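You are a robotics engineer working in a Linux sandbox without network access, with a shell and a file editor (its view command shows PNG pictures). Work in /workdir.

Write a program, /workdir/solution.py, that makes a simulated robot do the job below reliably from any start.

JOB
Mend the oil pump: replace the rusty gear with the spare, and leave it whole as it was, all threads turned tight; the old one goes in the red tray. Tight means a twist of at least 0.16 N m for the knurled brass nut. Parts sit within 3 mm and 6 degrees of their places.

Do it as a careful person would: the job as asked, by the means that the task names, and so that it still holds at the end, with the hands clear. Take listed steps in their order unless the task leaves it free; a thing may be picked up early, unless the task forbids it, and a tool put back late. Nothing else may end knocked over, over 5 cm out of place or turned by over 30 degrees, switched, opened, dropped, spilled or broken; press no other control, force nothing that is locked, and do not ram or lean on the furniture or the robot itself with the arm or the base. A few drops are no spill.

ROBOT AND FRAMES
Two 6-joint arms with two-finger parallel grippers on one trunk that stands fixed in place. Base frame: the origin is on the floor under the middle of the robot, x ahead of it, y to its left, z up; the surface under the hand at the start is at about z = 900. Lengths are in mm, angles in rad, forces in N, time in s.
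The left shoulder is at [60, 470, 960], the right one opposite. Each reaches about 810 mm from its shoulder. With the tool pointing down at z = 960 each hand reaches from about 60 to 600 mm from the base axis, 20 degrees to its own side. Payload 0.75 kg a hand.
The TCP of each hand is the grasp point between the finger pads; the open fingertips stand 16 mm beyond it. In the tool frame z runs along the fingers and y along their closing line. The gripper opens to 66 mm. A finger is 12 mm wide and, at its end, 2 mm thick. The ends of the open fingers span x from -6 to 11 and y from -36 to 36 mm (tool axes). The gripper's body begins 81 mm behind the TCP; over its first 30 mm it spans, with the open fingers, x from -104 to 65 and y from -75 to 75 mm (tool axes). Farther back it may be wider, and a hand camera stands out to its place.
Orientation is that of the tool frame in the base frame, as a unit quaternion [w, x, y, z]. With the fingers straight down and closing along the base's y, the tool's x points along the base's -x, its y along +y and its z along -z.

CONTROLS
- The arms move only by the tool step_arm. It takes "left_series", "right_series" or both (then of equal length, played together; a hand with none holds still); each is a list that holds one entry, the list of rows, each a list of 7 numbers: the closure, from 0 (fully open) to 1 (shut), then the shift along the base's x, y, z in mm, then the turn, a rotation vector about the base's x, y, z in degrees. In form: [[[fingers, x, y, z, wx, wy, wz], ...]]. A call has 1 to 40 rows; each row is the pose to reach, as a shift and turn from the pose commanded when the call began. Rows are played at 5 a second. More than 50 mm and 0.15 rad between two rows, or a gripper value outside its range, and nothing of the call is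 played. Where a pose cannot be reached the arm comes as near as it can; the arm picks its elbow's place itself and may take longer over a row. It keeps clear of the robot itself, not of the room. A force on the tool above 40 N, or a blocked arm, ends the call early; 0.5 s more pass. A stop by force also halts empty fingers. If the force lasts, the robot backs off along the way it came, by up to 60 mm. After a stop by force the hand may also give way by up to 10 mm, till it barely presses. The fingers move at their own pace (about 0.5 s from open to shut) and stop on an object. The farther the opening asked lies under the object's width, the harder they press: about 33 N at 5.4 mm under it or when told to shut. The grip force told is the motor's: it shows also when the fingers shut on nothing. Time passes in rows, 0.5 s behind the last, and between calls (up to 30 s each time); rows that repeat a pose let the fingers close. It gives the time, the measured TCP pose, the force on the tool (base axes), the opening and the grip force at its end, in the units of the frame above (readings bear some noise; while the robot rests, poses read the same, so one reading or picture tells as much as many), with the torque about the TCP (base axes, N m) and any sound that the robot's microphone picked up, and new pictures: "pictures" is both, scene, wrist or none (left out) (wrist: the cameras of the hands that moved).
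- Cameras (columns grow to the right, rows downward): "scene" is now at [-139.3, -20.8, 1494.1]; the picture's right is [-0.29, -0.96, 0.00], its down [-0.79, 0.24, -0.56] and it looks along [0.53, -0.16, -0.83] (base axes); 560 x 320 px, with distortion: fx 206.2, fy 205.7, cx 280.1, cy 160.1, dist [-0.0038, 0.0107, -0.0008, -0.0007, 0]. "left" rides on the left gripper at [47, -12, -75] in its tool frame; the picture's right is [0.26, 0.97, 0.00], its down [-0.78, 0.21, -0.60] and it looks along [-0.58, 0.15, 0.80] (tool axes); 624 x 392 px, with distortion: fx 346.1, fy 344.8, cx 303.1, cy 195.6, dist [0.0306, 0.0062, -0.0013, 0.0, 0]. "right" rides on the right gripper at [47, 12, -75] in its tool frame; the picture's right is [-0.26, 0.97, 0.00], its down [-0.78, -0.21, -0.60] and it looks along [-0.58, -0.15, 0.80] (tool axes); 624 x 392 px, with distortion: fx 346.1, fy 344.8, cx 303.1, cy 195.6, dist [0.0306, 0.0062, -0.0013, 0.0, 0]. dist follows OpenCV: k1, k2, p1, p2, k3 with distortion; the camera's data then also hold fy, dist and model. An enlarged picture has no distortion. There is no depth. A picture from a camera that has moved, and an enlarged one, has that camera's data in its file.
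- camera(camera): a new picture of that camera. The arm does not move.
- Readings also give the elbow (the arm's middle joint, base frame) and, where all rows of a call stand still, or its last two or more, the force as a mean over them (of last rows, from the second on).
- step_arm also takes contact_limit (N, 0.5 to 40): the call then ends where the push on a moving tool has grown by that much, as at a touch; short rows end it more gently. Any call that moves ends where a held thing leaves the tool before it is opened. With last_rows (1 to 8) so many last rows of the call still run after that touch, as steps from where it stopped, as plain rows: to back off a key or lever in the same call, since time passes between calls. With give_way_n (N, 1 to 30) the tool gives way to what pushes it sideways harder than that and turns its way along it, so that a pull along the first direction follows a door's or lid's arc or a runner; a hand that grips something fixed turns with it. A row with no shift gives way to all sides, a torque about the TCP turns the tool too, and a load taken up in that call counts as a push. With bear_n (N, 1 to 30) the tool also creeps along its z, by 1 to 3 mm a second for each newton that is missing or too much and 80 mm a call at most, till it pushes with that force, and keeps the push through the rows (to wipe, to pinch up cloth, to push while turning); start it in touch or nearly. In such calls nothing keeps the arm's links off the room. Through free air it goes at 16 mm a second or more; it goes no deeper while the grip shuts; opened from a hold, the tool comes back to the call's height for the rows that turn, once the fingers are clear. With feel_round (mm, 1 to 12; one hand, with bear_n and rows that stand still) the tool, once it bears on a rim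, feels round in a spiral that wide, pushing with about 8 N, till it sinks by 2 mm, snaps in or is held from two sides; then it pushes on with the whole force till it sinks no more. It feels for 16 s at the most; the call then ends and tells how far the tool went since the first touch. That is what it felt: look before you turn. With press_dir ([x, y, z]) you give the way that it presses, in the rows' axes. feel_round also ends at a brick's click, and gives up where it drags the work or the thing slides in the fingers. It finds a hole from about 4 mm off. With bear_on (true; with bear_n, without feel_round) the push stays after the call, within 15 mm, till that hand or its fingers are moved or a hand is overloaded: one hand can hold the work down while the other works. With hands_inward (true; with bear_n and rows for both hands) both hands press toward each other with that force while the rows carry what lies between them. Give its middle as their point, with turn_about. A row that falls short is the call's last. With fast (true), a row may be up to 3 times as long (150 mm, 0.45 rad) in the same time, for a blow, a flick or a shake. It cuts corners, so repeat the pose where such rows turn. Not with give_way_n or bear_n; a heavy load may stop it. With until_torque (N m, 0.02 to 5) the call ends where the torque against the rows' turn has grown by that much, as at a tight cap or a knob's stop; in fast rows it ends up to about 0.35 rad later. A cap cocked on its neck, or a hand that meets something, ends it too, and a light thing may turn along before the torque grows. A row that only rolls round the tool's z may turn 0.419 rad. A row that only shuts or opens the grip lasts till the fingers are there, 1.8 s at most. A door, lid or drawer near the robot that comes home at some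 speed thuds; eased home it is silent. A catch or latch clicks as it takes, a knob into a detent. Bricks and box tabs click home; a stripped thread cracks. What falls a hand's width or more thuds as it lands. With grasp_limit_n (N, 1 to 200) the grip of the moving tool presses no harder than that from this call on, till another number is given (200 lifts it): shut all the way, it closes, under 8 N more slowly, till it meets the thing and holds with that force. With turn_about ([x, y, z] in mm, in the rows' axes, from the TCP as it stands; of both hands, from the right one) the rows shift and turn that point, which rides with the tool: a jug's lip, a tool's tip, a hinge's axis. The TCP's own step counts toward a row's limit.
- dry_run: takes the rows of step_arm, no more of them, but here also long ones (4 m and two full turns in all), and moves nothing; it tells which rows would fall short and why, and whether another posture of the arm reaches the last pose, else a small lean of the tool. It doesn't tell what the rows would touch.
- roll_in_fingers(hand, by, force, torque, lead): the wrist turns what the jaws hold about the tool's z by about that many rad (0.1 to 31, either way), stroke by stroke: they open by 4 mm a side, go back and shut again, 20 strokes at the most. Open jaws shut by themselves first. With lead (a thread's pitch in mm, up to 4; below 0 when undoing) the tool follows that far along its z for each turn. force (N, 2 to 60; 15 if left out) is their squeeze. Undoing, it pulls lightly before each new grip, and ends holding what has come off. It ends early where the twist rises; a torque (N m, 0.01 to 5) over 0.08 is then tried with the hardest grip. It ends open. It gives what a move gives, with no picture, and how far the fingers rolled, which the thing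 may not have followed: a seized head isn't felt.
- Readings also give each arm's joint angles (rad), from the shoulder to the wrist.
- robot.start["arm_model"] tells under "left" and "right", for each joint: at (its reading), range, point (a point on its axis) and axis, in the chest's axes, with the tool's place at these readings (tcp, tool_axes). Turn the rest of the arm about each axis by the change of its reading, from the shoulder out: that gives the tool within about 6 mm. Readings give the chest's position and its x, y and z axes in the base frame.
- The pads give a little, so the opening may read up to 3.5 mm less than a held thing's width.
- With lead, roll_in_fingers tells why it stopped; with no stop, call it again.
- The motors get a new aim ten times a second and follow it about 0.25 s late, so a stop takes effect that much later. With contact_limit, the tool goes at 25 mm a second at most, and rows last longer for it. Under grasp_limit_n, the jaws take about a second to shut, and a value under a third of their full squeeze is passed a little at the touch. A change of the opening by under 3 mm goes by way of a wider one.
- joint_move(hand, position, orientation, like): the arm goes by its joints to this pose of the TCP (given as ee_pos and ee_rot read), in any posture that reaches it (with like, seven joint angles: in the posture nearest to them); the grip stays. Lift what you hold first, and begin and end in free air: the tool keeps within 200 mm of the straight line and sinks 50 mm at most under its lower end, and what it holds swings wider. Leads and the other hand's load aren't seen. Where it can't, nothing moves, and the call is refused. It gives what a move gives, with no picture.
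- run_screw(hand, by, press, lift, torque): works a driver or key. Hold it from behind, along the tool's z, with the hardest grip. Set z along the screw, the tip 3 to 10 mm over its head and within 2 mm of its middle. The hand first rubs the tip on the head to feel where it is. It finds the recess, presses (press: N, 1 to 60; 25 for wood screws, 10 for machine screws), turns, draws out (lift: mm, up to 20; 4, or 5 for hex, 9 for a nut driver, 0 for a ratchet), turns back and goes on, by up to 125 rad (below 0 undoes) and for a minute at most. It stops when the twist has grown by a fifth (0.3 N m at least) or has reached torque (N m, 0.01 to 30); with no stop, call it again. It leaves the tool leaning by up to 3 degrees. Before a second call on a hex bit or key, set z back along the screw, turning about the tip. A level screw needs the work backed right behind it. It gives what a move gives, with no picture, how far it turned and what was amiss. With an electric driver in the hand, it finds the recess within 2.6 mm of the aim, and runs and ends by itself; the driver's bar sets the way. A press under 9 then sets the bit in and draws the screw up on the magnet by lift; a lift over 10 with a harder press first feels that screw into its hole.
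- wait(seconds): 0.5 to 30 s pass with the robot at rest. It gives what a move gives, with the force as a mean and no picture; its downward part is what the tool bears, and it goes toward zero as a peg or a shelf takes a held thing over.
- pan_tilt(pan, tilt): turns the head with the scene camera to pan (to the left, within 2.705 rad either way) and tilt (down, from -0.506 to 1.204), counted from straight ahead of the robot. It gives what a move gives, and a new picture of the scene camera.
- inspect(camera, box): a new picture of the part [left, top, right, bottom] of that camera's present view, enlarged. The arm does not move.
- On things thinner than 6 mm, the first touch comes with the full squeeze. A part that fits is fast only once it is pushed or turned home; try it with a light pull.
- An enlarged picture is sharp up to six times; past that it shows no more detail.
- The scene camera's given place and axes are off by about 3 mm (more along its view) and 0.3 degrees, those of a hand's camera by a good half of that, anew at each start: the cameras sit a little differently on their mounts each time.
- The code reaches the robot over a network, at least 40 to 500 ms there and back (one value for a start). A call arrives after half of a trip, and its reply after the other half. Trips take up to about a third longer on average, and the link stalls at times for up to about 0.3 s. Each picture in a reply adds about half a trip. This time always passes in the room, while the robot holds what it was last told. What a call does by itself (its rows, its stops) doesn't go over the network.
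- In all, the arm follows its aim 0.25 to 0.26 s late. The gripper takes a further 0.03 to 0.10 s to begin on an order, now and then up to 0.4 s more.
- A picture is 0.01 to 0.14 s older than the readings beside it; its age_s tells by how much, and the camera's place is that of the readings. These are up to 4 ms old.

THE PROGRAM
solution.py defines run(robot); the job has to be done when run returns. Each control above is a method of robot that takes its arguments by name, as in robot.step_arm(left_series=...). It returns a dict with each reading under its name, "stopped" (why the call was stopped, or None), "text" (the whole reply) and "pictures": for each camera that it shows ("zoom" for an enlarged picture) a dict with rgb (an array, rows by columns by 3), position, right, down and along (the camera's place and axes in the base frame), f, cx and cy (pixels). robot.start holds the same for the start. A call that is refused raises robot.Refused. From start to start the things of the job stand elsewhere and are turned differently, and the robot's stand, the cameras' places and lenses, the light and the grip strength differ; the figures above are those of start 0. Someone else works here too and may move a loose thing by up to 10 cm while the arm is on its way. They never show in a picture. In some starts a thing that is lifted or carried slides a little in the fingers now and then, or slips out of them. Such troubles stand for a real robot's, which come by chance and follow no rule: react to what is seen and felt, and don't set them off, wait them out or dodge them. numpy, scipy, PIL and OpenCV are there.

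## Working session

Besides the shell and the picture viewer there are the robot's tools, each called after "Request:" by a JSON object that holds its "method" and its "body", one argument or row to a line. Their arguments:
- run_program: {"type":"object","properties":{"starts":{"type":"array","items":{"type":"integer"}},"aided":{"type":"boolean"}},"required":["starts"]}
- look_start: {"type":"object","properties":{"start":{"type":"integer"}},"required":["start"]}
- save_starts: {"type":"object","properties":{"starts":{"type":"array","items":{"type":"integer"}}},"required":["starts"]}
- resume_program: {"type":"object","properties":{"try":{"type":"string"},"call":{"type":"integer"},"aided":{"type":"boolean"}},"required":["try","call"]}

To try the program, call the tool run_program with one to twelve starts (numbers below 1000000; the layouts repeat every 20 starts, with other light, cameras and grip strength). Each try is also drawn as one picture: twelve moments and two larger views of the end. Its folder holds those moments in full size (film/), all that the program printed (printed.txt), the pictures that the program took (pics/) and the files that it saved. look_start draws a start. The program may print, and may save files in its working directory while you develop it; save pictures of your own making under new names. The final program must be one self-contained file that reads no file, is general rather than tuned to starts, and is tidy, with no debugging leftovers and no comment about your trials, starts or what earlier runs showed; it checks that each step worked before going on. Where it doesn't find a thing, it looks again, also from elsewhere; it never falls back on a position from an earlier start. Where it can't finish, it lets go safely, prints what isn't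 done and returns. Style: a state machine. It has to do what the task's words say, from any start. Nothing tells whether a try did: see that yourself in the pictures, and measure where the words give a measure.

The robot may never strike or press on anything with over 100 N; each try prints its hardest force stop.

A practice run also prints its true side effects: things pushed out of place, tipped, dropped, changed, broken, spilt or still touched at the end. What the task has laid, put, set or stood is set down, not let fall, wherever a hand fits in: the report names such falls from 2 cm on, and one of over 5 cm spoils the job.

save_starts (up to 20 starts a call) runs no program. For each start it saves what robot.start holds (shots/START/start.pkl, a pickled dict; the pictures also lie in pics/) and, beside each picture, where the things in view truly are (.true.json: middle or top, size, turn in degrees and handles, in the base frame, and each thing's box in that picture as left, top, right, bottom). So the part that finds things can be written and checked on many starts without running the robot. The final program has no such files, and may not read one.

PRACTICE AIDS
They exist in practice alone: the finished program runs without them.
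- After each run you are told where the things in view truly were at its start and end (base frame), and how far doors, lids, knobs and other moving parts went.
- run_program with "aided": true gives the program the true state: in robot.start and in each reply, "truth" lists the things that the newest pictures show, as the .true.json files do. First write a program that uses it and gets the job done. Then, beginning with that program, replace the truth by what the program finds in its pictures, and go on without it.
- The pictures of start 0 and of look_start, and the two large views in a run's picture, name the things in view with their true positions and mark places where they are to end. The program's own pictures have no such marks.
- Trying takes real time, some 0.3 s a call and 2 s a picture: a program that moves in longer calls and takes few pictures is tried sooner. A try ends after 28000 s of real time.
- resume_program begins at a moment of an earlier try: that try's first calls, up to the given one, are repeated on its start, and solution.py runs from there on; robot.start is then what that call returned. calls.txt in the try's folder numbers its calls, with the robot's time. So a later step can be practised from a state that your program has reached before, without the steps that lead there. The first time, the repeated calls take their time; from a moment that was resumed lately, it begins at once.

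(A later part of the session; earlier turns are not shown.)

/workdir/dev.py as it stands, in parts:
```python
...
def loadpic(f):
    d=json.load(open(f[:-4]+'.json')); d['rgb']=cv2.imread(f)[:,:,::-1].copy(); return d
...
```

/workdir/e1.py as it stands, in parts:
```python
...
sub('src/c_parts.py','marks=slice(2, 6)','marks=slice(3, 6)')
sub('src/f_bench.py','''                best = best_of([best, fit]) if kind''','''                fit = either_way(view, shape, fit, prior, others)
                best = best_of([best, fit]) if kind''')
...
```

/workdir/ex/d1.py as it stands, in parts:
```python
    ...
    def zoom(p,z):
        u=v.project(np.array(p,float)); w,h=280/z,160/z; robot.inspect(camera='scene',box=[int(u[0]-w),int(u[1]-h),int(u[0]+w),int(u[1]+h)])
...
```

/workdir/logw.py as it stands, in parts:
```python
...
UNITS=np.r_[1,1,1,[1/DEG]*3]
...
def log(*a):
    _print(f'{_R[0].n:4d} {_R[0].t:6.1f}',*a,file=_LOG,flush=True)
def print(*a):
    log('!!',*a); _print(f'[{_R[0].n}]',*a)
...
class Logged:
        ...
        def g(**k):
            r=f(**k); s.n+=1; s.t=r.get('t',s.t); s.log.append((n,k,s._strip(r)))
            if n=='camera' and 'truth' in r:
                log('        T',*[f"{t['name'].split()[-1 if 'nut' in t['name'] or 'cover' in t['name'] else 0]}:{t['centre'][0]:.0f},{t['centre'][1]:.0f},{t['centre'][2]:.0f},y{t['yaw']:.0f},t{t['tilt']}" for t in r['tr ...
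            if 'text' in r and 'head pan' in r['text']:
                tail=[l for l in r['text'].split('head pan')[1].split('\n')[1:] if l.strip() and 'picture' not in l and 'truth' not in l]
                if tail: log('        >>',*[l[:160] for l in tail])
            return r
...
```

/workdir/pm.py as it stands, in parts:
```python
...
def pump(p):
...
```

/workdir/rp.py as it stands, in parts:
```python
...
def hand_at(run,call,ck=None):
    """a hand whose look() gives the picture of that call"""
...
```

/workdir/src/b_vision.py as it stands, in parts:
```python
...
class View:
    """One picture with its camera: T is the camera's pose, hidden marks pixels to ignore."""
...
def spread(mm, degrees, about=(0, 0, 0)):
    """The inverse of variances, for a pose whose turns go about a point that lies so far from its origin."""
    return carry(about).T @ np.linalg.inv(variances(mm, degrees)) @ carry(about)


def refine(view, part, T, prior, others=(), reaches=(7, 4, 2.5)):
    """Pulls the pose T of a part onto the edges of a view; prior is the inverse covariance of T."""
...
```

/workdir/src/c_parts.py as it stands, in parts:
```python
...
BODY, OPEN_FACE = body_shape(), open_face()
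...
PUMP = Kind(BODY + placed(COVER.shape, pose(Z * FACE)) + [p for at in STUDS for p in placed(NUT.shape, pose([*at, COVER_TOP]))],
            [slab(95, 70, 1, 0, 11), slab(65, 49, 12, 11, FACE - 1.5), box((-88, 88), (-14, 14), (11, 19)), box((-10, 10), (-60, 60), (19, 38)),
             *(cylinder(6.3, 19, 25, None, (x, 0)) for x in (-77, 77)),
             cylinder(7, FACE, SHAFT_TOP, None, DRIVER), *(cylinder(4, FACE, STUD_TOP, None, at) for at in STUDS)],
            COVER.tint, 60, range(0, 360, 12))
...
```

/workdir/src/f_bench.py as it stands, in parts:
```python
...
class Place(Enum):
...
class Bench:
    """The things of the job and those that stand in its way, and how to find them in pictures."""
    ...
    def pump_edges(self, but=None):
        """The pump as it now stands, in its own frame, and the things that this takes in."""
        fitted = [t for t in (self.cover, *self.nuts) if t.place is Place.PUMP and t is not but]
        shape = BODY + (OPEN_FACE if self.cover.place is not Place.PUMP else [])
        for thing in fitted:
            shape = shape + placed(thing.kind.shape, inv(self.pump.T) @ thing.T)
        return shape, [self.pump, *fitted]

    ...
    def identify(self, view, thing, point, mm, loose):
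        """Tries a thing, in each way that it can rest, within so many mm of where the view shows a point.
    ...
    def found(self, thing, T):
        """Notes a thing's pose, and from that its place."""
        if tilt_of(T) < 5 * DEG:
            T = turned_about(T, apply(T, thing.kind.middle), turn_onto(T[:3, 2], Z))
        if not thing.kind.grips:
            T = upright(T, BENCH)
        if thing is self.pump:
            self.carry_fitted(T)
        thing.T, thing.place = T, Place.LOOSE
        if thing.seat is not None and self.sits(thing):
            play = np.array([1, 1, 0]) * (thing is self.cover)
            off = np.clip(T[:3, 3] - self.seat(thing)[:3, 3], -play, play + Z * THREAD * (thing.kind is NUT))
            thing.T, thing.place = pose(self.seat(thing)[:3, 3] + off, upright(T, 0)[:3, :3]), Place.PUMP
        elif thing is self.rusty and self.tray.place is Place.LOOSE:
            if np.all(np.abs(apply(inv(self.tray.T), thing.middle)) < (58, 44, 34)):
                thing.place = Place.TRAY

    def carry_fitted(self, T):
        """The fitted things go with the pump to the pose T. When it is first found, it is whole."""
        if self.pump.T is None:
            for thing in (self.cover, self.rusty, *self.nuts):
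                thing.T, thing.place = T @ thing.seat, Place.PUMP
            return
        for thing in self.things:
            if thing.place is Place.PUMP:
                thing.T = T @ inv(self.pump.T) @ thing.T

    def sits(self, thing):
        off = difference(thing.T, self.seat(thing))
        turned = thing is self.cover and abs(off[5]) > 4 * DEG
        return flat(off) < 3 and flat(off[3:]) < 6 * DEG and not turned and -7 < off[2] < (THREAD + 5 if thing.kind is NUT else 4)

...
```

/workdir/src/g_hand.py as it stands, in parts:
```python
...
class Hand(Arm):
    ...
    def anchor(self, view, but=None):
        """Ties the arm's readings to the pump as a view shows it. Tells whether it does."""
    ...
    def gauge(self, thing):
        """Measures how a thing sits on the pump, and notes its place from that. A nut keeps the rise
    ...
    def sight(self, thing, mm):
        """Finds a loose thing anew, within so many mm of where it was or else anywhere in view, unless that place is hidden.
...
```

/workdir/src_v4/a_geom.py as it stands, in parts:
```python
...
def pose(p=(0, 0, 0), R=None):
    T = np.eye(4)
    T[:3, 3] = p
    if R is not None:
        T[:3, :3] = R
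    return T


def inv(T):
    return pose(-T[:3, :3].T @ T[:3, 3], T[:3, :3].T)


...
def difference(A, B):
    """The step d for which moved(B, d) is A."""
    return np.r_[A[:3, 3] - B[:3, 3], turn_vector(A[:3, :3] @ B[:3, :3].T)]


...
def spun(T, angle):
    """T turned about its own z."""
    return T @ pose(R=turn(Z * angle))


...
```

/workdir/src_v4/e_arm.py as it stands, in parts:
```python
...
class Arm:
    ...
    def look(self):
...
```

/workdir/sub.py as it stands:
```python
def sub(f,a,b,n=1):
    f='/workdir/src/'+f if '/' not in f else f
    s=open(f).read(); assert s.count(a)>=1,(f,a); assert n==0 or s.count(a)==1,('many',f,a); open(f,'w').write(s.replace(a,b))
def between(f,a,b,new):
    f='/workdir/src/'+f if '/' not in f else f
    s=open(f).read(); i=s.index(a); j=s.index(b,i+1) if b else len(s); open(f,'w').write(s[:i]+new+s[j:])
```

```bash
cd /workdir && cat > e2.py <<'E'
from sub import *
sub('src/f_bench.py','''        shape = BODY + (OPEN_FACE if self.cover.place is not Place.PUMP else [])''','''        shape = BODY + ([] if self.cover.place is Place.PUMP or but is self.cover else OPEN_FACE)''')
E
python e2.py; cat > t18.py <<'E'
from rp import *
import time
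job,h=hand_at('018_start25',571); b=job.bench; print(h.anchor(h.look()),h.errors)
dev.log=print
for n in (632,638,644):
    v=View(loadpic(f'runs/018_start25/pics/{n}_zoom.png')); t0=time.time(); f=b.identify(v,b.pump,b.pump.middle+[20,-20,0],48,(1,.5)); print(difference(f.T,b.pump.T)*UNITS,time.time()-t0)
job,h=hand_at('018_start24',415); b=job.bench; h.load=None; h.gauge(b.cover)
job,h=hand_at('018_start20',542); b=job.bench; h.sight(b.cover,20); print(difference(b.cover.T,pose())*UNITS)
job,h=hand_at('016_start7',214); b=job.bench
for run,call in (('018_start21',572),('018_start30',340),('018_start37',436)):
    job,h=hand_at(run,call); b=job.bench; b.cover.place=Place.UNKNOWN
    try: h.gauge(b.cover)
    except Setback as e: print(e)
E
sed -i '/016_start7/d' t18.py; python t18.py
```

```text
True [ 0.01  0.01 -0.01 -0.03  0.01  0.03  2.43 -6.09  0.28]
    identify pump at [355. -54. 944.]: 355 0.64 [335.15 -34.59 950.46] 1
[   1.04   -0.42    6.47    1.52   -0.4  -179.89] 2.835937261581421
    identify pump at [355. -54. 944.]: 364 0.59 [339.97 -34.62 949.32] 2
[ 6.23 -0.82  5.34 -0.74 -1.45 -0.17] 3.167980670928955
    identify pump at [355. -54. 944.]: 360 0.66 [332.84 -33.64 948.81] 1
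[  -1.53    0.33    4.82    0.98   -0.81 -179.88] 2.6141107082366943
    anchor 101 0.70 s28 saw [-0.28 -0.12  4.46  0.51  0.04 -0.39] took [-0.22  0.21  2.58  0.21 -0.11 -0.15]
    gauge cover 190 0.80 [ 0.26 -0.07 -1.64 -0.31  0.02  0.52]
      cover at [-0.38 -0.01  0.   -0.    0.    0.6 ]
    sight cover 43 0.18 [  5.87   2.79   4.25  -0.69   3.43 178.84]
    identify cover at [ 370. -350.  910.]: 0 0.00  
    identify cover at [ 352. -372.  911.]: 216 0.85 [ 360.99 -378.43  912.34] 0
[ 360.99 -378.43  901.59    0.      0.    148.66]
    anchor 134 0.41 s1 saw [-0.32 -0.03 -0.33  0.09 -0.53 -0.25] took [ 0.4   0.06  0.08  0.04 -0.11 -0.15]
    gauge cover 111 0.49 [ 0.18  0.09 -5.71  0.32  0.74  0.04]
the cover does not show on the pump
    anchor 160 0.49 s1 saw [0.99 0.05 0.63 0.13 0.29 0.09] took [ 0.34  0.16  0.47  0.1  -0.04  0.03]
    gauge cover 81 0.35 [ 0.18  0.22 -5.81 -0.52  0.71 -0.28]
the cover does not show on the pump
    anchor 155 0.46 s1 saw [ 0.83  0.02  0.57  0.06  0.04 -0.16] took [ 0.57 -0.01  0.43  0.06 -0.11 -0.11]
    gauge cover 93 0.36 [-0.42  0.93 -0.25  0.59  0.42 -0.2 ]
the cover does not show on the pump
```

```bash
cd /workdir && cat > t19.py <<'E'
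from rp import *
o=''
for f in sorted(glob.glob('runs/01[568]_*/log.txt')):
    run=f.split('/')[1]; L=[l for l in open(f) if 'identify pump' in l][:1]; b=Bench(None)
    z=sorted(glob.glob(f'runs/{run}/pics/*zoom.png'))[0]; v=View(loadpic(z))
    p=np.array([float(x) for x in L[0].split('[')[1].split(']')[0].split()])
    fit=b.identify(v,b.pump,p,48,(1,.5)); g=refine(v,PUMP.shape,spun(fit.T,math.pi),spread((15,15,1),(.5,.5,12)))
    o+=f'{fit.support:.0f}/{g.support:.0f} '
print(o)
E
python t19.py
```

```text
389/357 481/445 445/410 551/518 525/492 509/471 409/381 494/462 428/403 455/426 420/396 379/361 432/403 410/382 449/418 389/362 375/346 400/370 522/489 412/384 532/493 400/378 419/392 378/351 435/405 383/353 483/456 456/419 
```

```bash
cd /workdir && cat > e3.py <<'E'
from sub import *
sub('src/f_bench.py','''        if thing is self.pump:
            self.carry_fitted(T)
        thing.T, thing.place = T, Place.LOOSE
''','''        if thing is self.pump:
            T = self.follow_pump(T)
        thing.T, thing.place = T, Place.LOOSE
''')
between('src/f_bench.py','    def carry_fitted','    def sits','''    def follow_pump(self, T):
        """Takes the fitted things along with the pump to the pose T, and returns that. When it is first found, it is whole.
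        Later it may be open and look the same both ways round; then it is taken to be the way it was."""
        if self.pump.T is None:
            for thing in (self.cover, self.rusty, *self.nuts):
                thing.T, thing.place = T @ thing.seat, Place.PUMP
            return T
        if T[:3, 0] @ self.pump.T[:3, 0] < 0:
            T = spun(T, math.pi)
        for thing in self.things:
            if thing.place is Place.PUMP:
                thing.T = T @ inv(self.pump.T) @ thing.T
        return T

''')
E
python e3.py; timeout 400 python mock.py 3 | tail -4; python build.py ex/full.py
```

```text
  right sweep lean 0 range 5.70
  right sweep lean 0 range 5.70
The pump is mended and the rusty gear is in the red tray.
   sim 1080 cpu 41 worst (5.8, 'right', array([ 440., -230.,  943.]))
```

Request:
{"method": "run_program", "body": {
  "starts": [22,28,31,32,33,34,38,39,40,45,50,55],
  "aided": false
}}

```text
start 22: the program ran to its end; ended at 2065 s after 1053 calls; force stops 0; side effects: none; picture: runs/019_start22/film.png
truly, at the start (base frame, mm): oil pump body middle [421.0, -119.0, 932.0], turned -86.0 degrees; splined driving gear middle [420.0, -101.0, 952.0], turned -86.0 degrees; spare middle [361.0, 205.0, 924.0], turned -103.0 degrees; pump cover middle [421.0, -119.0, 957.0], turned -86.0 degrees; knurled brass nut middle [382.0, -69.0, 962.0], turned -86.0 degrees; knurled brass nut middle [454.0, -64.0, 962.0], turned -86.0 degrees; knurled brass nut middle [388.0, -173.0, 962.0], turned -86.0 degrees; knurled brass nut middle [460.0, -168.0, 962.0], turned -86.0 degrees; red tray top [580.0, 150.0, 904.0], turned -108.0 degrees; spare part block middle [353.0, 107.0, 909.0], turned -85.0 degrees; pliers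 handle middle [541.0, -63.0, 906.0], turned to -0.0 degrees (shut 0.0, open 14.0); red tray middle [580.0, 150.0, 915.0], turned -108.0 degrees; circlip pliers middle [571.0, -81.0, 905.0], turned -90.0 degrees; neutral switch middle [639.0, -147.0, 910.0], turned -135.0 degrees; leaflet middle [550.0, -448.0, 1033.0], turned -92.0 degrees
truly, at the end (base frame, mm): oil pump body middle [421.0, -119.0, 932.0], turned -86.0 degrees; splined driving gear middle [420.0, -101.0, 952.0], turned -86.0 degrees; spare middle [422.0, -136.0, 941.0], turned -102.0 degrees; pump cover middle [421.0, -118.0, 957.0], turned -87.0 degrees; knurled brass nut middle [381.0, -69.0, 962.0], turned -169.0 degrees; knurled brass nut middle [453.0, -65.0, 962.0], turned -37.0 degrees; knurled brass nut middle [388.0, -173.0, 962.0], turned -136.0 degrees; knurled brass nut middle [460.0, -168.0, 962.0], turned -148.0 degrees; rusty gear middle [592.0, 166.0, 928.0], turned -2.0 degrees; red tray top [580.0, 150.0, 904.0], turned -108.0 degrees; inspection cover middle [400.0, 460.0, 904.0], turned -90.0 degrees; leaflet middle [550.0, -448.0, 1033.0], turned -92.0 degrees; soak pan middle [615.0, 385.0, 925.0], turned -90.0 degrees; spare part block middle [353.0, 107.0, 909.0], turned -85.0 degrees; gauge lifter middle [680.0, 541.0, 1011.0], slid to -0.0 (shut 0.0, open 20.0)
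truly, parts that move: pliers handle turns from 0 (shut) to 14 (open) degrees: -0 at the start, -0 to -0 on the way, -0 at the end; gauge lifter slides from 0 (shut) to 20 (open) mm: -0 at the start, -0 to -0 on the way, -0 at the end; spanners drawer slides from 0 (shut) to 400 (open) mm: 0 at the start, 0 to 0 on the way, 0 at the end; bearings drawer slides from 0 (shut) to 400 (open) mm: 0 at the start, 0 to 0 on the way, 0 at the end; hosed input shaft turns from 0 (shut) to 360 (open) degrees: -0 at the start, -0 to -0 on the way, -0 at the end
[1053] The pump is mended and the rusty gear is in the red tray.

start 28: the program ran to its end; ended at 1391 s after 834 calls; force stops 0; side effects: none; picture: runs/019_start28/film.png
truly, at the start (base frame, mm): oil pump body middle [338.0, -126.0, 932.0], turned -102.0 degrees; splined driving gear middle [341.0, -108.0, 952.0], turned -102.0 degrees; spare middle [464.0, -27.0, 924.0], turned 174.0 degrees; pump cover middle [338.0, -126.0, 957.0], turned -102.0 degrees; knurled brass nut middle [313.0, -68.0, 962.0], turned -102.0 degrees; knurled brass nut middle [383.0, -82.0, 962.0], turned -102.0 degrees; knurled brass nut middle [292.0, -170.0, 962.0], turned -102.0 degrees; knurled brass nut middle [363.0, -184.0, 962.0], turned -102.0 degrees; red tray top [508.0, 110.0, 904.0], turned -63.0 degrees; gauge needle middle [602.0, 517.0, 1063.0], turned to -0.0 degrees (shut 0.0, open 270.0); inspection cover middle [350.0, 410.0, 904.0], turned -90.0 degrees; gauge lifter middle [630.0, 491.0, 1011.0], slid to -0.0 (shut 0.0, open 20.0); soak pan middle [565.0, 335.0, 925.0], turned -90.0 degrees; dial gauge middle [645.0, 510.0, 1005.0], turned -90.0 degrees; pliers handle middle [491.0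, -112.0, 906.0], turned to -0.0 degrees (shut 0.0, open 14.0); circlip pliers middle [521.0, -131.0, 905.0], turned -90.0 degrees
truly, at the end (base frame, mm): oil pump body middle [338.0, -126.0, 932.0], turned -102.0 degrees; splined driving gear middle [341.0, -109.0, 952.0], turned -101.0 degrees; spare middle [334.0, -144.0, 941.0], turned -177.0 degrees; pump cover middle [338.0, -126.0, 957.0], turned -102.0 degrees; knurled brass nut middle [313.0, -68.0, 962.0], turned -3.0 degrees; knurled brass nut middle [383.0, -82.0, 962.0], turned 18.0 degrees; knurled brass nut middle [292.0, -170.0, 962.0], turned 167.0 degrees; knurled brass nut middle [362.0, -184.0, 962.0], turned -103.0 degrees; rusty gear middle [495.0, 118.0, 928.0], turned -73.0 degrees; red tray top [508.0, 109.0, 904.0], turned -63.0 degrees; inspection cover middle [350.0, 410.0, 904.0], turned -90.0 degrees; leaflet middle [509.0, -522.0, 1033.0], turned -88.0 degrees; gauge lifter middle [630.0, 491.0, 1011.0], slid to -0.0 (shut 0.0, open 20.0); soak pan middle [565.0, 335.0, 925.0], turned -90.0 degrees; dial gauge middle [645.0, 510.0, 1005.0], turned -90.0 degrees
truly, parts that move: gauge needle turns from 0 (shut) to 270 (open) degrees: -0 at the start, -0 to -0 on the way, -0 at the end; gauge lifter slides from 0 (shut) to 20 (open) mm: -0 at the start, -0 to -0 on the way, -0 at the end; pliers handle turns from 0 (shut) to 14 (open) degrees: -0 at the start, -0 to -0 on the way, -0 at the end; spanners drawer slides from 0 (shut) to 400 (open) mm: 0 at the start, 0 to 0 on the way, 0 at the end
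[834] The pump is mended and the rusty gear is in the red tray.

start 31: the program ran to its end; ended at 2051 s after 1211 calls; force stops 0; side effects: none; picture: runs/019_start31/film.png
truly, at the start (base frame, mm): oil pump body middle [443.0, -92.0, 932.0], turned -81.0 degrees; spare middle [290.0, -131.0, 924.0], turned -157.0 degrees; pump cover middle [443.0, -92.0, 957.0], turned -81.0 degrees; knurled brass nut middle [399.0, -47.0, 962.0], turned -81.0 degrees; knurled brass nut middle [470.0, -35.0, 962.0], turned -81.0 degrees; knurled brass nut middle [415.0, -149.0, 962.0], turned -81.0 degrees; knurled brass nut middle [486.0, -138.0, 962.0], turned -81.0 degrees; red tray top [586.0, 160.0, 904.0], turned -62.0 degrees; spare part block middle [414.0, 129.0, 909.0], turned -98.0 degrees; pliers handle middle [541.0, -62.0, 906.0], turned to -0.0 degrees (shut 0.0, open 14.0); leaflet middle [543.0, -439.0, 1033.0], turned -89.0 degrees; circlip pliers middle [571.0, -81.0, 905.0], turned -90.0 degrees; red tray middle [586.0, 160.0, 915.0], turned -62.0 degrees; neutral switch middle [639.0, -146.0, 910.0], turned -135.0 degrees; washer middle [640.0, -188.0, 901.0], turned -90.0 degrees; cap nut middle [643.0, -202.0, 904.0], turned -90.0 degrees
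truly, at the end (base frame, mm): oil pump body middle [442.0, -92.0, 932.0], turned -81.0 degrees; splined driving gear middle [440.0, -75.0, 952.0], turned -81.0 degrees; pump cover middle [443.0, -93.0, 957.0], turned -81.0 degrees; knurled brass nut middle [399.0, -47.0, 962.0], turned -164.0 degrees; knurled brass nut middle [470.0, -36.0, 962.0], turned -79.0 degrees; knurled brass nut middle [415.0, -149.0, 962.0], turned -133.0 degrees; knurled brass nut middle [486.0, -138.0, 962.0], turned -39.0 degrees; rusty gear middle [576.0, 168.0, 928.0], turned -58.0 degrees; red tray top [586.0, 160.0, 904.0], turned -62.0 degrees; inspection cover middle [400.0, 460.0, 904.0], turned -90.0 degrees; leaflet middle [543.0, -439.0, 1033.0], turned -89.0 degrees; soak pan middle [615.0, 385.0, 925.0], turned -90.0 degrees; spare part block middle [414.0, 129.0, 909.0], turned -98.0 degrees; gauge lifter middle [680.0, 541.0, 1011.0], slid to -0.0 (shut 0.0, open 20.0)
truly, parts that move: pliers handle turns from 0 (shut) to 14 (open) degrees: -0 at the start, -0 to -0 on the way, -0 at the end; gauge lifter slides from 0 (shut) to 20 (open) mm: -0 at the start, -0 to -0 on the way, -0 at the end; spanners drawer slides from 0 (shut) to 400 (open) mm: 0 at the start, 0 to 0 on the way, 0 at the end; hosed input shaft turns from 0 (shut) to 360 (open) degrees: -0 at the start, -0 to -0 on the way, -0 at the end
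[723] FIT_NUT: the nut 2 is not where it was
[1211] The pump is mended and the rusty gear is in the red tray.

start 32: the program ran to its end; ended at 1823 s after 890 calls; force stops 0; side effects: none; picture: runs/019_start32/film.png
truly, at the start (base frame, mm): oil pump body middle [376.0, -130.0, 932.0], turned -83.0 degrees; splined driving gear middle [374.0, -113.0, 952.0], turned -83.0 degrees; spare middle [511.0, -37.0, 924.0], turned 48.0 degrees; pump cover middle [376.0, -130.0, 957.0], turned -83.0 degrees; knurled brass nut middle [334.0, -83.0, 962.0], turned -83.0 degrees; knurled brass nut middle [406.0, -75.0, 962.0], turned -83.0 degrees; knurled brass nut middle [346.0, -186.0, 962.0], turned -83.0 degrees; knurled brass nut middle [418.0, -178.0, 962.0], turned -83.0 degrees; red tray top [552.0, 113.0, 904.0], turned -89.0 degrees; inspection cover middle [400.0, 460.0, 904.0], turned -90.0 degrees; gauge lifter middle [680.0, 541.0, 1011.0], slid to -0.0 (shut 0.0, open 20.0); soak pan middle [615.0, 385.0, 925.0], turned -90.0 degrees; dial gauge middle [695.0, 560.0, 1005.0], turned -90.0 degrees; pliers handle middle [541.0, -63.0, 906.0], turned to -0.0 degrees (shut 0.0, open 14.0); leaflet middle [553.0, -473.0, 1033.0], turned -92.0 degrees; spare part block middle [373.0, 129.0, 909.0], turned -75.0 degrees
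truly, at the end (base frame, mm): oil pump body middle [376.0, -131.0, 932.0], turned -83.0 degrees; splined driving gear middle [373.0, -113.0, 952.0], turned -83.0 degrees; spare middle [378.0, -149.0, 941.0], turned 52.0 degrees; pump cover middle [376.0, -131.0, 957.0], turned -83.0 degrees; knurled brass nut middle [334.0, -83.0, 962.0], turned -150.0 degrees; knurled brass nut middle [405.0, -75.0, 962.0], turned 11.0 degrees; knurled brass nut middle [346.0, -186.0, 962.0], turned -133.0 degrees; knurled brass nut middle [418.0, -178.0, 962.0], turned -64.0 degrees; rusty gear middle [552.0, 127.0, 928.0], turned 122.0 degrees; red tray top [552.0, 113.0, 904.0], turned -89.0 degrees; inspection cover middle [400.0, 460.0, 904.0], turned -90.0 degrees; leaflet middle [553.0, -473.0, 1033.0], turned -92.0 degrees; soak pan middle [615.0, 385.0, 925.0], turned -90.0 degrees; spare part block middle [373.0, 129.0, 909.0], turned -75.0 degrees; gauge lifter middle [680.0, 541.0, 1011.0], slid to -0.0 (shut 0.0, open 20.0)
truly, parts that move: gauge lifter slides from 0 (shut) to 20 (open) mm: -0 at the start, -0 to -0 on the way, -0 at the end; pliers handle turns from 0 (shut) to 14 (open) degrees: -0 at the start, -0 to -0 on the way, -0 at the end; spanners drawer slides from 0 (shut) to 400 (open) mm: 0 at the start, 0 to 0 on the way, 0 at the end
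[890] The pump is mended and the rusty gear is in the red tray.

start 33: the program ran to its end; ended at 2151 s after 1183 calls; force stops 0; side effects: none; picture: runs/019_start33/film.png
truly, at the start (base frame, mm): oil pump body middle [366.0, -34.0, 932.0], turned -88.0 degrees; splined driving gear middle [365.0, -16.0, 952.0], turned -88.0 degrees; spare middle [493.0, -27.0, 924.0], turned -179.0 degrees; pump cover middle [366.0, -34.0, 957.0], turned -88.0 degrees; knurled brass nut middle [328.0, 17.0, 962.0], turned -88.0 degrees; knurled brass nut middle [400.0, 19.0, 962.0], turned -88.0 degrees; knurled brass nut middle [331.0, -87.0, 962.0], turned -88.0 degrees; knurled brass nut middle [403.0, -85.0, 962.0], turned -88.0 degrees; red tray top [589.0, 249.0, 904.0], turned -114.0 degrees; spare part block middle [421.0, 203.0, 909.0], turned -61.0 degrees; pliers handle middle [542.0, 37.0, 906.0], turned to -0.0 degrees (shut 0.0, open 14.0); circlip pliers middle [571.0, 19.0, 905.0], turned -90.0 degrees; leaflet middle [556.0, -367.0, 1033.0], turned -90.0 degrees; red tray middle [589.0, 249.0, 915.0], turned -114.0 degrees; neutral switch middle [639.0, -47.0, 910.0], turned -135.0 degrees; washer middle [640.0, -88.0, 901.0], turned -90.0 degrees
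truly, at the end (base frame, mm): oil pump body middle [366.0, -34.0, 932.0], turned -88.0 degrees; splined driving gear middle [365.0, -16.0, 952.0], turned -88.0 degrees; spare middle [366.0, -52.0, 941.0], turned -163.0 degrees; pump cover middle [366.0, -34.0, 957.0], turned -88.0 degrees; knurled brass nut middle [328.0, 17.0, 962.0], turned -100.0 degrees; knurled brass nut middle [400.0, 19.0, 962.0], turned -85.0 degrees; knurled brass nut middle [331.0, -87.0, 962.0], turned -146.0 degrees; knurled brass nut middle [403.0, -85.0, 962.0], turned -72.0 degrees; rusty gear middle [590.0, 233.0, 928.0], turned 0.0 degrees; red tray top [589.0, 249.0, 904.0], turned -114.0 degrees; inspection cover middle [400.0, 560.0, 904.0], turned -90.0 degrees; leaflet middle [556.0, -367.0, 1033.0], turned -90.0 degrees; spare part block middle [421.0, 203.0, 909.0], turned -61.0 degrees; soak pan middle [615.0, 485.0, 925.0], turned -90.0 degrees; spanners drawer middle [459.0, -500.0, 740.0], slid to 0.0 (shut 0.0, open 400.0)
truly, parts that move: pliers handle turns from 0 (shut) to 14 (open) degrees: -0 at the start, -0 to -0 on the way, -0 at the end; spanners drawer slides from 0 (shut) to 400 (open) mm: 0 at the start, 0 to 0 on the way, 0 at the end; bearings drawer slides from 0 (shut) to 400 (open) mm: 0 at the start, 0 to 0 on the way, 0 at the end; hosed input shaft turns from 0 (shut) to 360 (open) degrees: -0 at the start, -0 to -0 on the way, -0 at the end
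[1183] The pump is mended and the rusty gear is in the red tray.

start 34: the program ran to its end; ended at 1487 s after 842 calls; force stops 0; side effects: none; picture: runs/019_start34/film.png
truly, at the start (base frame, mm): oil pump body middle [351.0, -158.0, 932.0], turned -103.0 degrees; splined driving gear middle [355.0, -140.0, 952.0], turned -103.0 degrees; spare middle [260.0, 63.0, 924.0], turned -126.0 degrees; pump cover middle [351.0, -158.0, 957.0], turned -103.0 degrees; knurled brass nut middle [327.0, -99.0, 962.0], turned -103.0 degrees; knurled brass nut middle [397.0, -115.0, 962.0], turned -103.0 degrees; knurled brass nut middle [304.0, -200.0, 962.0], turned -103.0 degrees; knurled brass nut middle [374.0, -216.0, 962.0], turned -103.0 degrees; red tray top [517.0, 83.0, 904.0], turned -107.0 degrees; gauge needle middle [602.0, 517.0, 1063.0], turned to -0.0 degrees (shut 0.0, open 270.0); inspection cover middle [350.0, 410.0, 904.0], turned -90.0 degrees; gauge lifter middle [630.0, 491.0, 1011.0], slid to -0.0 (shut 0.0, open 20.0); soak pan middle [565.0, 335.0, 925.0], turned -90.0 degrees; dial gauge middle [645.0, 510.0, 1005.0], turned -90.0 degrees; pliers handle middle [491.0, -112.0, 906.0], turned to -0.0 degrees (shut 0.0, open 14.0); circlip pliers middle [521.0, -131.0, 905.0], turned -90.0 degrees
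truly, at the end (base frame, mm): oil pump body middle [351.0, -158.0, 932.0], turned -103.0 degrees; splined driving gear middle [354.0, -140.0, 952.0], turned -103.0 degrees; pump cover middle [350.0, -158.0, 957.0], turned -103.0 degrees; knurled brass nut middle [327.0, -99.0, 962.0], turned -15.0 degrees; knurled brass nut middle [397.0, -115.0, 962.0], turned -3.0 degrees; knurled brass nut middle [304.0, -200.0, 962.0], turned -172.0 degrees; knurled brass nut middle [374.0, -216.0, 962.0], turned -90.0 degrees; rusty gear middle [516.0, 99.0, 928.0], turned -46.0 degrees; red tray top [517.0, 83.0, 904.0], turned -107.0 degrees; inspection cover middle [350.0, 410.0, 904.0], turned -90.0 degrees; leaflet middle [489.0, -518.0, 1033.0], turned -88.0 degrees; bolted input shaft middle [635.0, -484.0, 1112.0], turned to 0.0 degrees (shut 0.0, open 360.0); gauge lifter middle [630.0, 491.0, 1011.0], slid to -0.0 (shut 0.0, open 20.0); soak pan middle [565.0, 335.0, 925.0], turned -90.0 degrees; dial gauge middle [645.0, 510.0, 1005.0], turned -90.0 degrees
truly, parts that move: gauge needle turns from 0 (shut) to 270 (open) degrees: -0 at the start, -0 to -0 on the way, -0 at the end; gauge lifter slides from 0 (shut) to 20 (open) mm: -0 at the start, -0 to -0 on the way, -0 at the end; pliers handle turns from 0 (shut) to 14 (open) degrees: -0 at the start, -0 to -0 on the way, -0 at the end; bolted input shaft turns from 0 (shut) to 360 (open) degrees: 0 at the start, 0 to 0 on the way, 0 at the end; spanners drawer slides from 0 (shut) to 400 (open) mm: 0 at the start, 0 to 0 on the way, 0 at the end; bearings drawer slides from 0 (shut) to 400 (open) mm: 0 at the start, 0 to 0 on the way, 0 at the end
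[346] FIT_GEAR: the spare is not where it was
[842] The pump is mended and the rusty gear is in the red tray.

start 38: the program ran to its end; ended at 2134 s after 1145 calls; force stops 0; side effects: none; picture: runs/019_start38/film.png
truly, at the start (base frame, mm): oil pump body middle [446.0, -97.0, 932.0], turned -82.0 degrees; splined driving gear middle [444.0, -79.0, 952.0], turned -82.0 degrees; spare middle [435.0, 209.0, 924.0], turned 111.0 degrees; pump cover middle [446.0, -97.0, 957.0], turned -82.0 degrees; knurled brass nut middle [403.0, -50.0, 962.0], turned -82.0 degrees; knurled brass nut middle [475.0, -41.0, 962.0], turned -82.0 degrees; knurled brass nut middle [418.0, -153.0, 962.0], turned -82.0 degrees; knurled brass nut middle [489.0, -144.0, 962.0], turned -82.0 degrees; red tray top [572.0, 161.0, 904.0], turned -81.0 degrees; spare part block middle [357.0, 93.0, 909.0], turned -93.0 degrees; pliers handle middle [541.0, -63.0, 906.0], turned to -0.0 degrees (shut 0.0, open 14.0); circlip pliers middle [571.0, -81.0, 905.0], turned -90.0 degrees; red tray middle [572.0, 161.0, 915.0], turned -81.0 degrees; neutral switch middle [639.0, -147.0, 910.0], turned -135.0 degrees; breather middle [642.0, -167.0, 907.0], turned 37.0 degrees; washer middle [640.0, -188.0, 901.0], turned -90.0 degrees
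truly, at the end (base frame, mm): oil pump body middle [446.0, -97.0, 932.0], turned -82.0 degrees; splined driving gear middle [444.0, -79.0, 952.0], turned -82.0 degrees; spare middle [449.0, -114.0, 941.0], turned 114.0 degrees; pump cover middle [447.0, -97.0, 957.0], turned -82.0 degrees; knurled brass nut middle [403.0, -50.0, 962.0], turned 155.0 degrees; knurled brass nut middle [475.0, -40.0, 962.0], turned -90.0 degrees; knurled brass nut middle [418.0, -153.0, 962.0], turned -135.0 degrees; knurled brass nut middle [489.0, -143.0, 962.0], turned -66.0 degrees; rusty gear middle [567.0, 174.0, 928.0], turned -88.0 degrees; red tray top [572.0, 161.0, 904.0], turned -81.0 degrees; inspection cover middle [400.0, 460.0, 904.0], turned -90.0 degrees; leaflet middle [573.0, -473.0, 1033.0], turned -90.0 degrees; soak pan middle [615.0, 385.0, 925.0], turned -90.0 degrees; gauge lifter middle [680.0, 541.0, 1011.0], slid to -0.0 (shut 0.0, open 20.0)
truly, parts that move: pliers handle turns from 0 (shut) to 14 (open) degrees: -0 at the start, -0 to -0 on the way, -0 at the end; gauge lifter slides from 0 (shut) to 20 (open) mm: -0 at the start, -0 to -0 on the way, -0 at the end; spanners drawer slides from 0 (shut) to 400 (open) mm: 0 at the start, 0 to 0 on the way, 0 at the end; hosed input shaft turns from 0 (shut) to 360 (open) degrees: -0 at the start, -0 to -0 on the way, -0 at the end
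[62] UNDO_NUT: the nut 1 slipped out of the fingers
[882] FIT_NUT: the nut 4 has not taken the thread
[1145] The pump is mended and the rusty gear is in the red tray.

start 39: the program ran to its end; ended at 2015 s after 1133 calls; force stops 0; side effects: none; picture: runs/019_start39/film.png
truly, at the start (base frame, mm): oil pump body middle [445.0, -127.0, 932.0], turned -81.0 degrees; splined driving gear middle [442.0, -109.0, 952.0], turned -81.0 degrees; spare middle [368.0, 40.0, 922.0], turned 129.0 degrees; pump cover middle [445.0, -127.0, 957.0], turned -81.0 degrees; knurled brass nut middle [400.0, -81.0, 962.0], turned -81.0 degrees; knurled brass nut middle [471.0, -70.0, 962.0], turned -81.0 degrees; knurled brass nut middle [418.0, -184.0, 962.0], turned -81.0 degrees; knurled brass nut middle [489.0, -172.0, 962.0], turned -81.0 degrees; red tray top [625.0, 149.0, 904.0], turned -111.0 degrees; spare part block middle [438.0, 84.0, 909.0], turned -84.0 degrees; pliers handle middle [591.0, -63.0, 906.0], turned to -0.0 degrees (shut 0.0, open 14.0); red tray middle [625.0, 149.0, 915.0], turned -111.0 degrees; leaflet middle [593.0, -459.0, 1033.0], turned -91.0 degrees; circlip pliers middle [621.0, -81.0, 905.0], turned -90.0 degrees
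truly, at the end (base frame, mm): oil pump body middle [444.0, -127.0, 932.0], turned -80.0 degrees; splined driving gear middle [441.0, -109.0, 952.0], turned -81.0 degrees; pump cover middle [444.0, -127.0, 957.0], turned -81.0 degrees; knurled brass nut middle [400.0, -81.0, 962.0], turned -171.0 degrees; knurled brass nut middle [471.0, -70.0, 962.0], turned -35.0 degrees; knurled brass nut middle [417.0, -184.0, 962.0], turned -136.0 degrees; knurled brass nut middle [488.0, -172.0, 962.0], turned 2.0 degrees; rusty gear middle [622.0, 150.0, 928.0], turned -61.0 degrees; red tray top [625.0, 148.0, 904.0], turned -111.0 degrees; inspection cover middle [450.0, 460.0, 904.0], turned -90.0 degrees; leaflet middle [593.0, -459.0, 1033.0], turned -91.0 degrees
truly, parts that move: pliers handle turns from 0 (shut) to 14 (open) degrees: -0 at the start, -0 to -0 on the way, -0 at the end; spanners drawer slides from 0 (shut) to 400 (open) mm: 0 at the start, 0 to 0 on the way, 0 at the end; bearings drawer slides from 0 (shut) to 400 (open) mm: 0 at the start, 0 to 0 on the way, 0 at the end; hosed input shaft turns from 0 (shut) to 360 (open) degrees: -0 at the start, -0 to -0 on the way, -0 at the end
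[666] FIT_NUT: the nut 2 is not where it was
[1133] The pump is mended and the rusty gear is in the red tray.

start 40: the program ran to its end; ended at 2028 s after 1113 calls; force stops 0; side effects: none; picture: runs/019_start40/film.png
truly, at the start (base frame, mm): oil pump body middle [429.0, -100.0, 932.0], turned -73.0 degrees; splined driving gear middle [424.0, -83.0, 952.0], turned -73.0 degrees; spare middle [369.0, 211.0, 924.0], turned 132.0 degrees; pump cover middle [429.0, -100.0, 957.0], turned -73.0 degrees; knurled brass nut middle [379.0, -61.0, 962.0], turned -73.0 degrees; knurled brass nut middle [448.0, -40.0, 962.0], turned -73.0 degrees; knurled brass nut middle [410.0, -160.0, 962.0], turned -73.0 degrees; knurled brass nut middle [479.0, -139.0, 962.0], turned -73.0 degrees; red tray top [579.0, 141.0, 904.0], turned -94.0 degrees; spare part block middle [367.0, 99.0, 909.0], turned -97.0 degrees; steel tongs middle [416.0, -936.0, 908.0], turned -90.0 degrees; red tray middle [579.0, 141.0, 915.0], turned -94.0 degrees; pliers handle middle [541.0, -62.0, 906.0], turned to -0.0 degrees (shut 0.0, open 14.0); leaflet middle [566.0, -451.0, 1033.0], turned -89.0 degrees; circlip pliers middle [571.0, -81.0, 905.0], turned -90.0 degrees; inspection cover middle [400.0, 460.0, 904.0], turned -90.0 degrees
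truly, at the end (base frame, mm): oil pump body middle [429.0, -100.0, 932.0], turned -73.0 degrees; splined driving gear middle [424.0, -83.0, 952.0], turned -72.0 degrees; spare middle [435.0, -117.0, 941.0], turned 152.0 degrees; pump cover middle [430.0, -99.0, 957.0], turned -73.0 degrees; knurled brass nut middle [379.0, -61.0, 962.0], turned -168.0 degrees; knurled brass nut middle [448.0, -40.0, 962.0], turned -42.0 degrees; knurled brass nut middle [410.0, -160.0, 962.0], turned -100.0 degrees; knurled brass nut middle [479.0, -139.0, 962.0], turned -29.0 degrees; rusty gear middle [582.0, 156.0, 928.0], turned -151.0 degrees; red tray top [579.0, 141.0, 904.0], turned -94.0 degrees; inspection cover middle [400.0, 460.0, 904.0], turned -90.0 degrees; leaflet middle [566.0, -451.0, 1033.0], turned -89.0 degrees; soak pan middle [615.0, 385.0, 925.0], turned -90.0 degrees; gauge lifter middle [680.0, 541.0, 1011.0], slid to -0.0 (shut 0.0, open 20.0); spare part block middle [367.0, 99.0, 909.0], turned -97.0 degrees
truly, parts that move: pliers handle turns from 0 (shut) to 14 (open) degrees: -0 at the start, -0 to -0 on the way, -0 at the end; gauge lifter slides from 0 (shut) to 20 (open) mm: -0 at the start, -0 to -0 on the way, -0 at the end; spanners drawer slides from 0 (shut) to 400 (open) mm: 0 at the start, 0 to 0 on the way, 0 at the end; hosed input shaft turns from 0 (shut) to 360 (open) degrees: -0 at the start, -0 to -0 on the way, -0 at the end
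[1113] The pump is mended and the rusty gear is in the red tray.

start 45: the program ran to its end; ended at 1778 s after 1018 calls; force stops 0; side effects: none; picture: runs/019_start45/film.png
truly, at the start (base frame, mm): oil pump body middle [334.0, -28.0, 932.0], turned -104.0 degrees; splined driving gear middle [339.0, -10.0, 952.0], turned -104.0 degrees; spare middle [471.0, 51.0, 924.0], turned -155.0 degrees; pump cover middle [334.0, -28.0, 957.0], turned -104.0 degrees; knurled brass nut middle [312.0, 32.0, 962.0], turned -104.0 degrees; knurled brass nut middle [382.0, 14.0, 962.0], turned -104.0 degrees; knurled brass nut middle [287.0, -69.0, 962.0], turned -104.0 degrees; knurled brass nut middle [356.0, -87.0, 962.0], turned -104.0 degrees; red tray top [507.0, 184.0, 904.0], turned -76.0 degrees; spare part block middle [332.0, 187.0, 909.0], turned -82.0 degrees; pliers handle middle [491.0, -12.0, 906.0], turned to -0.0 degrees (shut 0.0, open 14.0); red tray middle [507.0, 184.0, 915.0], turned -76.0 degrees; circlip pliers middle [521.0, -31.0, 905.0], turned -90.0 degrees; neutral switch middle [589.0, -96.0, 910.0], turned -135.0 degrees; breather middle [592.0, -117.0, 907.0], turned 37.0 degrees; washer middle [590.0, -138.0, 901.0], turned -90.0 degrees
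truly, at the end (base frame, mm): oil pump body middle [335.0, -28.0, 932.0], turned -104.0 degrees; splined driving gear middle [339.0, -11.0, 952.0], turned -105.0 degrees; spare middle [330.0, -45.0, 941.0], turned 64.0 degrees; pump cover middle [335.0, -28.0, 957.0], turned -105.0 degrees; knurled brass nut middle [313.0, 31.0, 962.0], turned 161.0 degrees; knurled brass nut middle [382.0, 14.0, 962.0], turned -36.0 degrees; knurled brass nut middle [287.0, -69.0, 962.0], turned 164.0 degrees; knurled brass nut middle [357.0, -87.0, 962.0], turned -123.0 degrees; rusty gear middle [508.0, 200.0, 928.0], turned -30.0 degrees; red tray top [507.0, 184.0, 904.0], turned -76.0 degrees; inspection cover middle [350.0, 510.0, 904.0], turned -90.0 degrees; leaflet middle [503.0, -418.0, 1033.0], turned -91.0 degrees; spare part block middle [332.0, 187.0, 909.0], turned -82.0 degrees; soak pan middle [565.0, 435.0, 925.0], turned -90.0 degrees; gauge lifter middle [630.0, 591.0, 1011.0], slid to -0.0 (shut 0.0, open 20.0); spanners drawer middle [410.0, -550.0, 740.0], slid to 0.0 (shut 0.0, open 400.0)
truly, parts that move: pliers handle turns from 0 (shut) to 14 (open) degrees: -0 at the start, -0 to -0 on the way, -0 at the end; spanners drawer slides from 0 (shut) to 400 (open) mm: 0 at the start, 0 to 0 on the way, 0 at the end; gauge lifter slides from 0 (shut) to 20 (open) mm: -0 at the start, -0 to -0 on the way, -0 at the end
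[398] FIT_GEAR: the spare is not where it was
[621] FIT_NUT: the nut 2 has not taken the thread
[650] FIT_NUT: the nut 2 has not taken the thread
[1018] The pump is mended and the rusty gear is in the red tray.

start 50: the program ran to its end; ended at 1456 s after 831 calls; force stops 0; side effects: none; picture: runs/019_start50/film.png
truly, at the start (base frame, mm): oil pump body middle [369.0, -147.0, 932.0], turned -72.0 degrees; splined driving gear middle [363.0, -130.0, 952.0], turned -72.0 degrees; spare middle [382.0, 165.0, 924.0], turned 140.0 degrees; pump cover middle [369.0, -147.0, 957.0], turned -72.0 degrees; knurled brass nut middle [318.0, -109.0, 962.0], turned -72.0 degrees; knurled brass nut middle [386.0, -86.0, 962.0], turned -72.0 degrees; knurled brass nut middle [351.0, -207.0, 962.0], turned -72.0 degrees; knurled brass nut middle [419.0, -185.0, 962.0], turned -72.0 degrees; red tray top [510.0, 93.0, 904.0], turned -70.0 degrees; gauge needle middle [602.0, 517.0, 1063.0], turned to -0.0 degrees (shut 0.0, open 270.0); inspection cover middle [350.0, 410.0, 904.0], turned -90.0 degrees; gauge lifter middle [630.0, 491.0, 1011.0], slid to -0.0 (shut 0.0, open 20.0); pliers handle middle [491.0, -113.0, 906.0], turned to -0.0 degrees (shut 0.0, open 14.0); soak pan middle [565.0, 335.0, 925.0], turned -90.0 degrees; dial gauge middle [645.0, 510.0, 1005.0], turned -90.0 degrees; spare part block middle [308.0, 53.0, 909.0], turned -99.0 degrees
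truly, at the end (base frame, mm): oil pump body middle [368.0, -147.0, 932.0], turned -72.0 degrees; splined driving gear middle [363.0, -130.0, 952.0], turned -71.0 degrees; spare middle [374.0, -164.0, 941.0], turned 123.0 degrees; pump cover middle [368.0, -147.0, 957.0], turned -72.0 degrees; knurled brass nut middle [318.0, -109.0, 962.0], turned -154.0 degrees; knurled brass nut middle [386.0, -86.0, 962.0], turned 9.0 degrees; knurled brass nut middle [351.0, -207.0, 962.0], turned -96.0 degrees; knurled brass nut middle [419.0, -185.0, 962.0], turned -22.0 degrees; rusty gear middle [501.0, 106.0, 928.0], turned -75.0 degrees; red tray top [510.0, 93.0, 904.0], turned -70.0 degrees; inspection cover middle [350.0, 410.0, 904.0], turned -90.0 degrees; leaflet middle [494.0, -511.0, 1033.0], turned -89.0 degrees; gauge lifter middle [630.0, 491.0, 1011.0], slid to -0.0 (shut 0.0, open 20.0); soak pan middle [565.0, 335.0, 925.0], turned -90.0 degrees; dial gauge middle [645.0, 510.0, 1005.0], turned -90.0 degrees
truly, parts that move: gauge needle turns from 0 (shut) to 270 (open) degrees: -0 at the start, -0 to -0 on the way, -0 at the end; gauge lifter slides from 0 (shut) to 20 (open) mm: -0 at the start, -0 to -0 on the way, -0 at the end; pliers handle turns from 0 (shut) to 14 (open) degrees: -0 at the start, -0 to -0 on the way, -0 at the end; bolted input shaft turns from 0 (shut) to 360 (open) degrees: 0 at the start, 0 to 0 on the way, 0 at the end; spanners drawer slides from 0 (shut) to 400 (open) mm: 0 at the start, 0 to 0 on the way, 0 at the end
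[831] The pump is mended and the rusty gear is in the red tray.

start 55: the program ran to its end; ended at 1630 s after 984 calls; force stops 0; side effects: none; picture: runs/019_start55/film.png
truly, at the start (base frame, mm): oil pump body middle [414.0, -124.0, 932.0], turned -83.0 degrees; splined driving gear middle [412.0, -106.0, 952.0], turned -83.0 degrees; spare middle [482.0, 27.0, 924.0], turned -175.0 degrees; pump cover middle [414.0, -124.0, 957.0], turned -83.0 degrees; knurled brass nut middle [373.0, -76.0, 962.0], turned -83.0 degrees; knurled brass nut middle [444.0, -68.0, 962.0], turned -83.0 degrees; knurled brass nut middle [385.0, -180.0, 962.0], turned -83.0 degrees; knurled brass nut middle [456.0, -171.0, 962.0], turned -83.0 degrees; red tray top [577.0, 155.0, 904.0], turned -111.0 degrees; spare part block middle [354.0, 103.0, 909.0], turned -82.0 degrees; pliers handle middle [541.0, -63.0, 906.0], turned to -0.0 degrees (shut 0.0, open 14.0); red tray middle [577.0, 155.0, 915.0], turned -111.0 degrees; circlip pliers middle [571.0, -81.0, 905.0], turned -90.0 degrees; leaflet middle [556.0, -463.0, 1033.0], turned -90.0 degrees; neutral switch middle [639.0, -147.0, 910.0], turned -135.0 degrees; washer middle [640.0, -188.0, 901.0], turned -90.0 degrees
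truly, at the end (base frame, mm): oil pump body middle [413.0, -124.0, 932.0], turned -83.0 degrees; splined driving gear middle [411.0, -106.0, 952.0], turned -83.0 degrees; spare middle [415.0, -142.0, 941.0], turned -156.0 degrees; pump cover middle [413.0, -124.0, 957.0], turned -83.0 degrees; knurled brass nut middle [371.0, -77.0, 962.0], turned -168.0 degrees; knurled brass nut middle [443.0, -68.0, 962.0], turned 34.0 degrees; knurled brass nut middle [384.0, -180.0, 962.0], turned -135.0 degrees; knurled brass nut middle [455.0, -171.0, 962.0], turned -54.0 degrees; rusty gear middle [575.0, 169.0, 928.0], turned -28.0 degrees; red tray top [577.0, 155.0, 904.0], turned -111.0 degrees; inspection cover middle [400.0, 460.0, 904.0], turned -90.0 degrees; leaflet middle [556.0, -463.0, 1033.0], turned -90.0 degrees; soak pan middle [615.0, 385.0, 925.0], turned -90.0 degrees; gauge lifter middle [680.0, 541.0, 1011.0], slid to -0.0 (shut 0.0, open 20.0); spare part block middle [354.0, 103.0, 909.0], turned -82.0 degrees
truly, parts that move: pliers handle turns from 0 (shut) to 14 (open) degrees: -0 at the start, -0 to -0 on the way, -0 at the end; gauge lifter slides from 0 (shut) to 20 (open) mm: -0 at the start, -0 to -0 on the way, -0 at the end; spanners drawer slides from 0 (shut) to 400 (open) mm: 0 at the start, 0 to 0 on the way, 0 at the end; hosed input shaft turns from 0 (shut) to 360 (open) degrees: -0 at the start, -0 to -0 on the way, -0 at the end
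[984] The pump is mended and the rusty gear is in the red tray.
```

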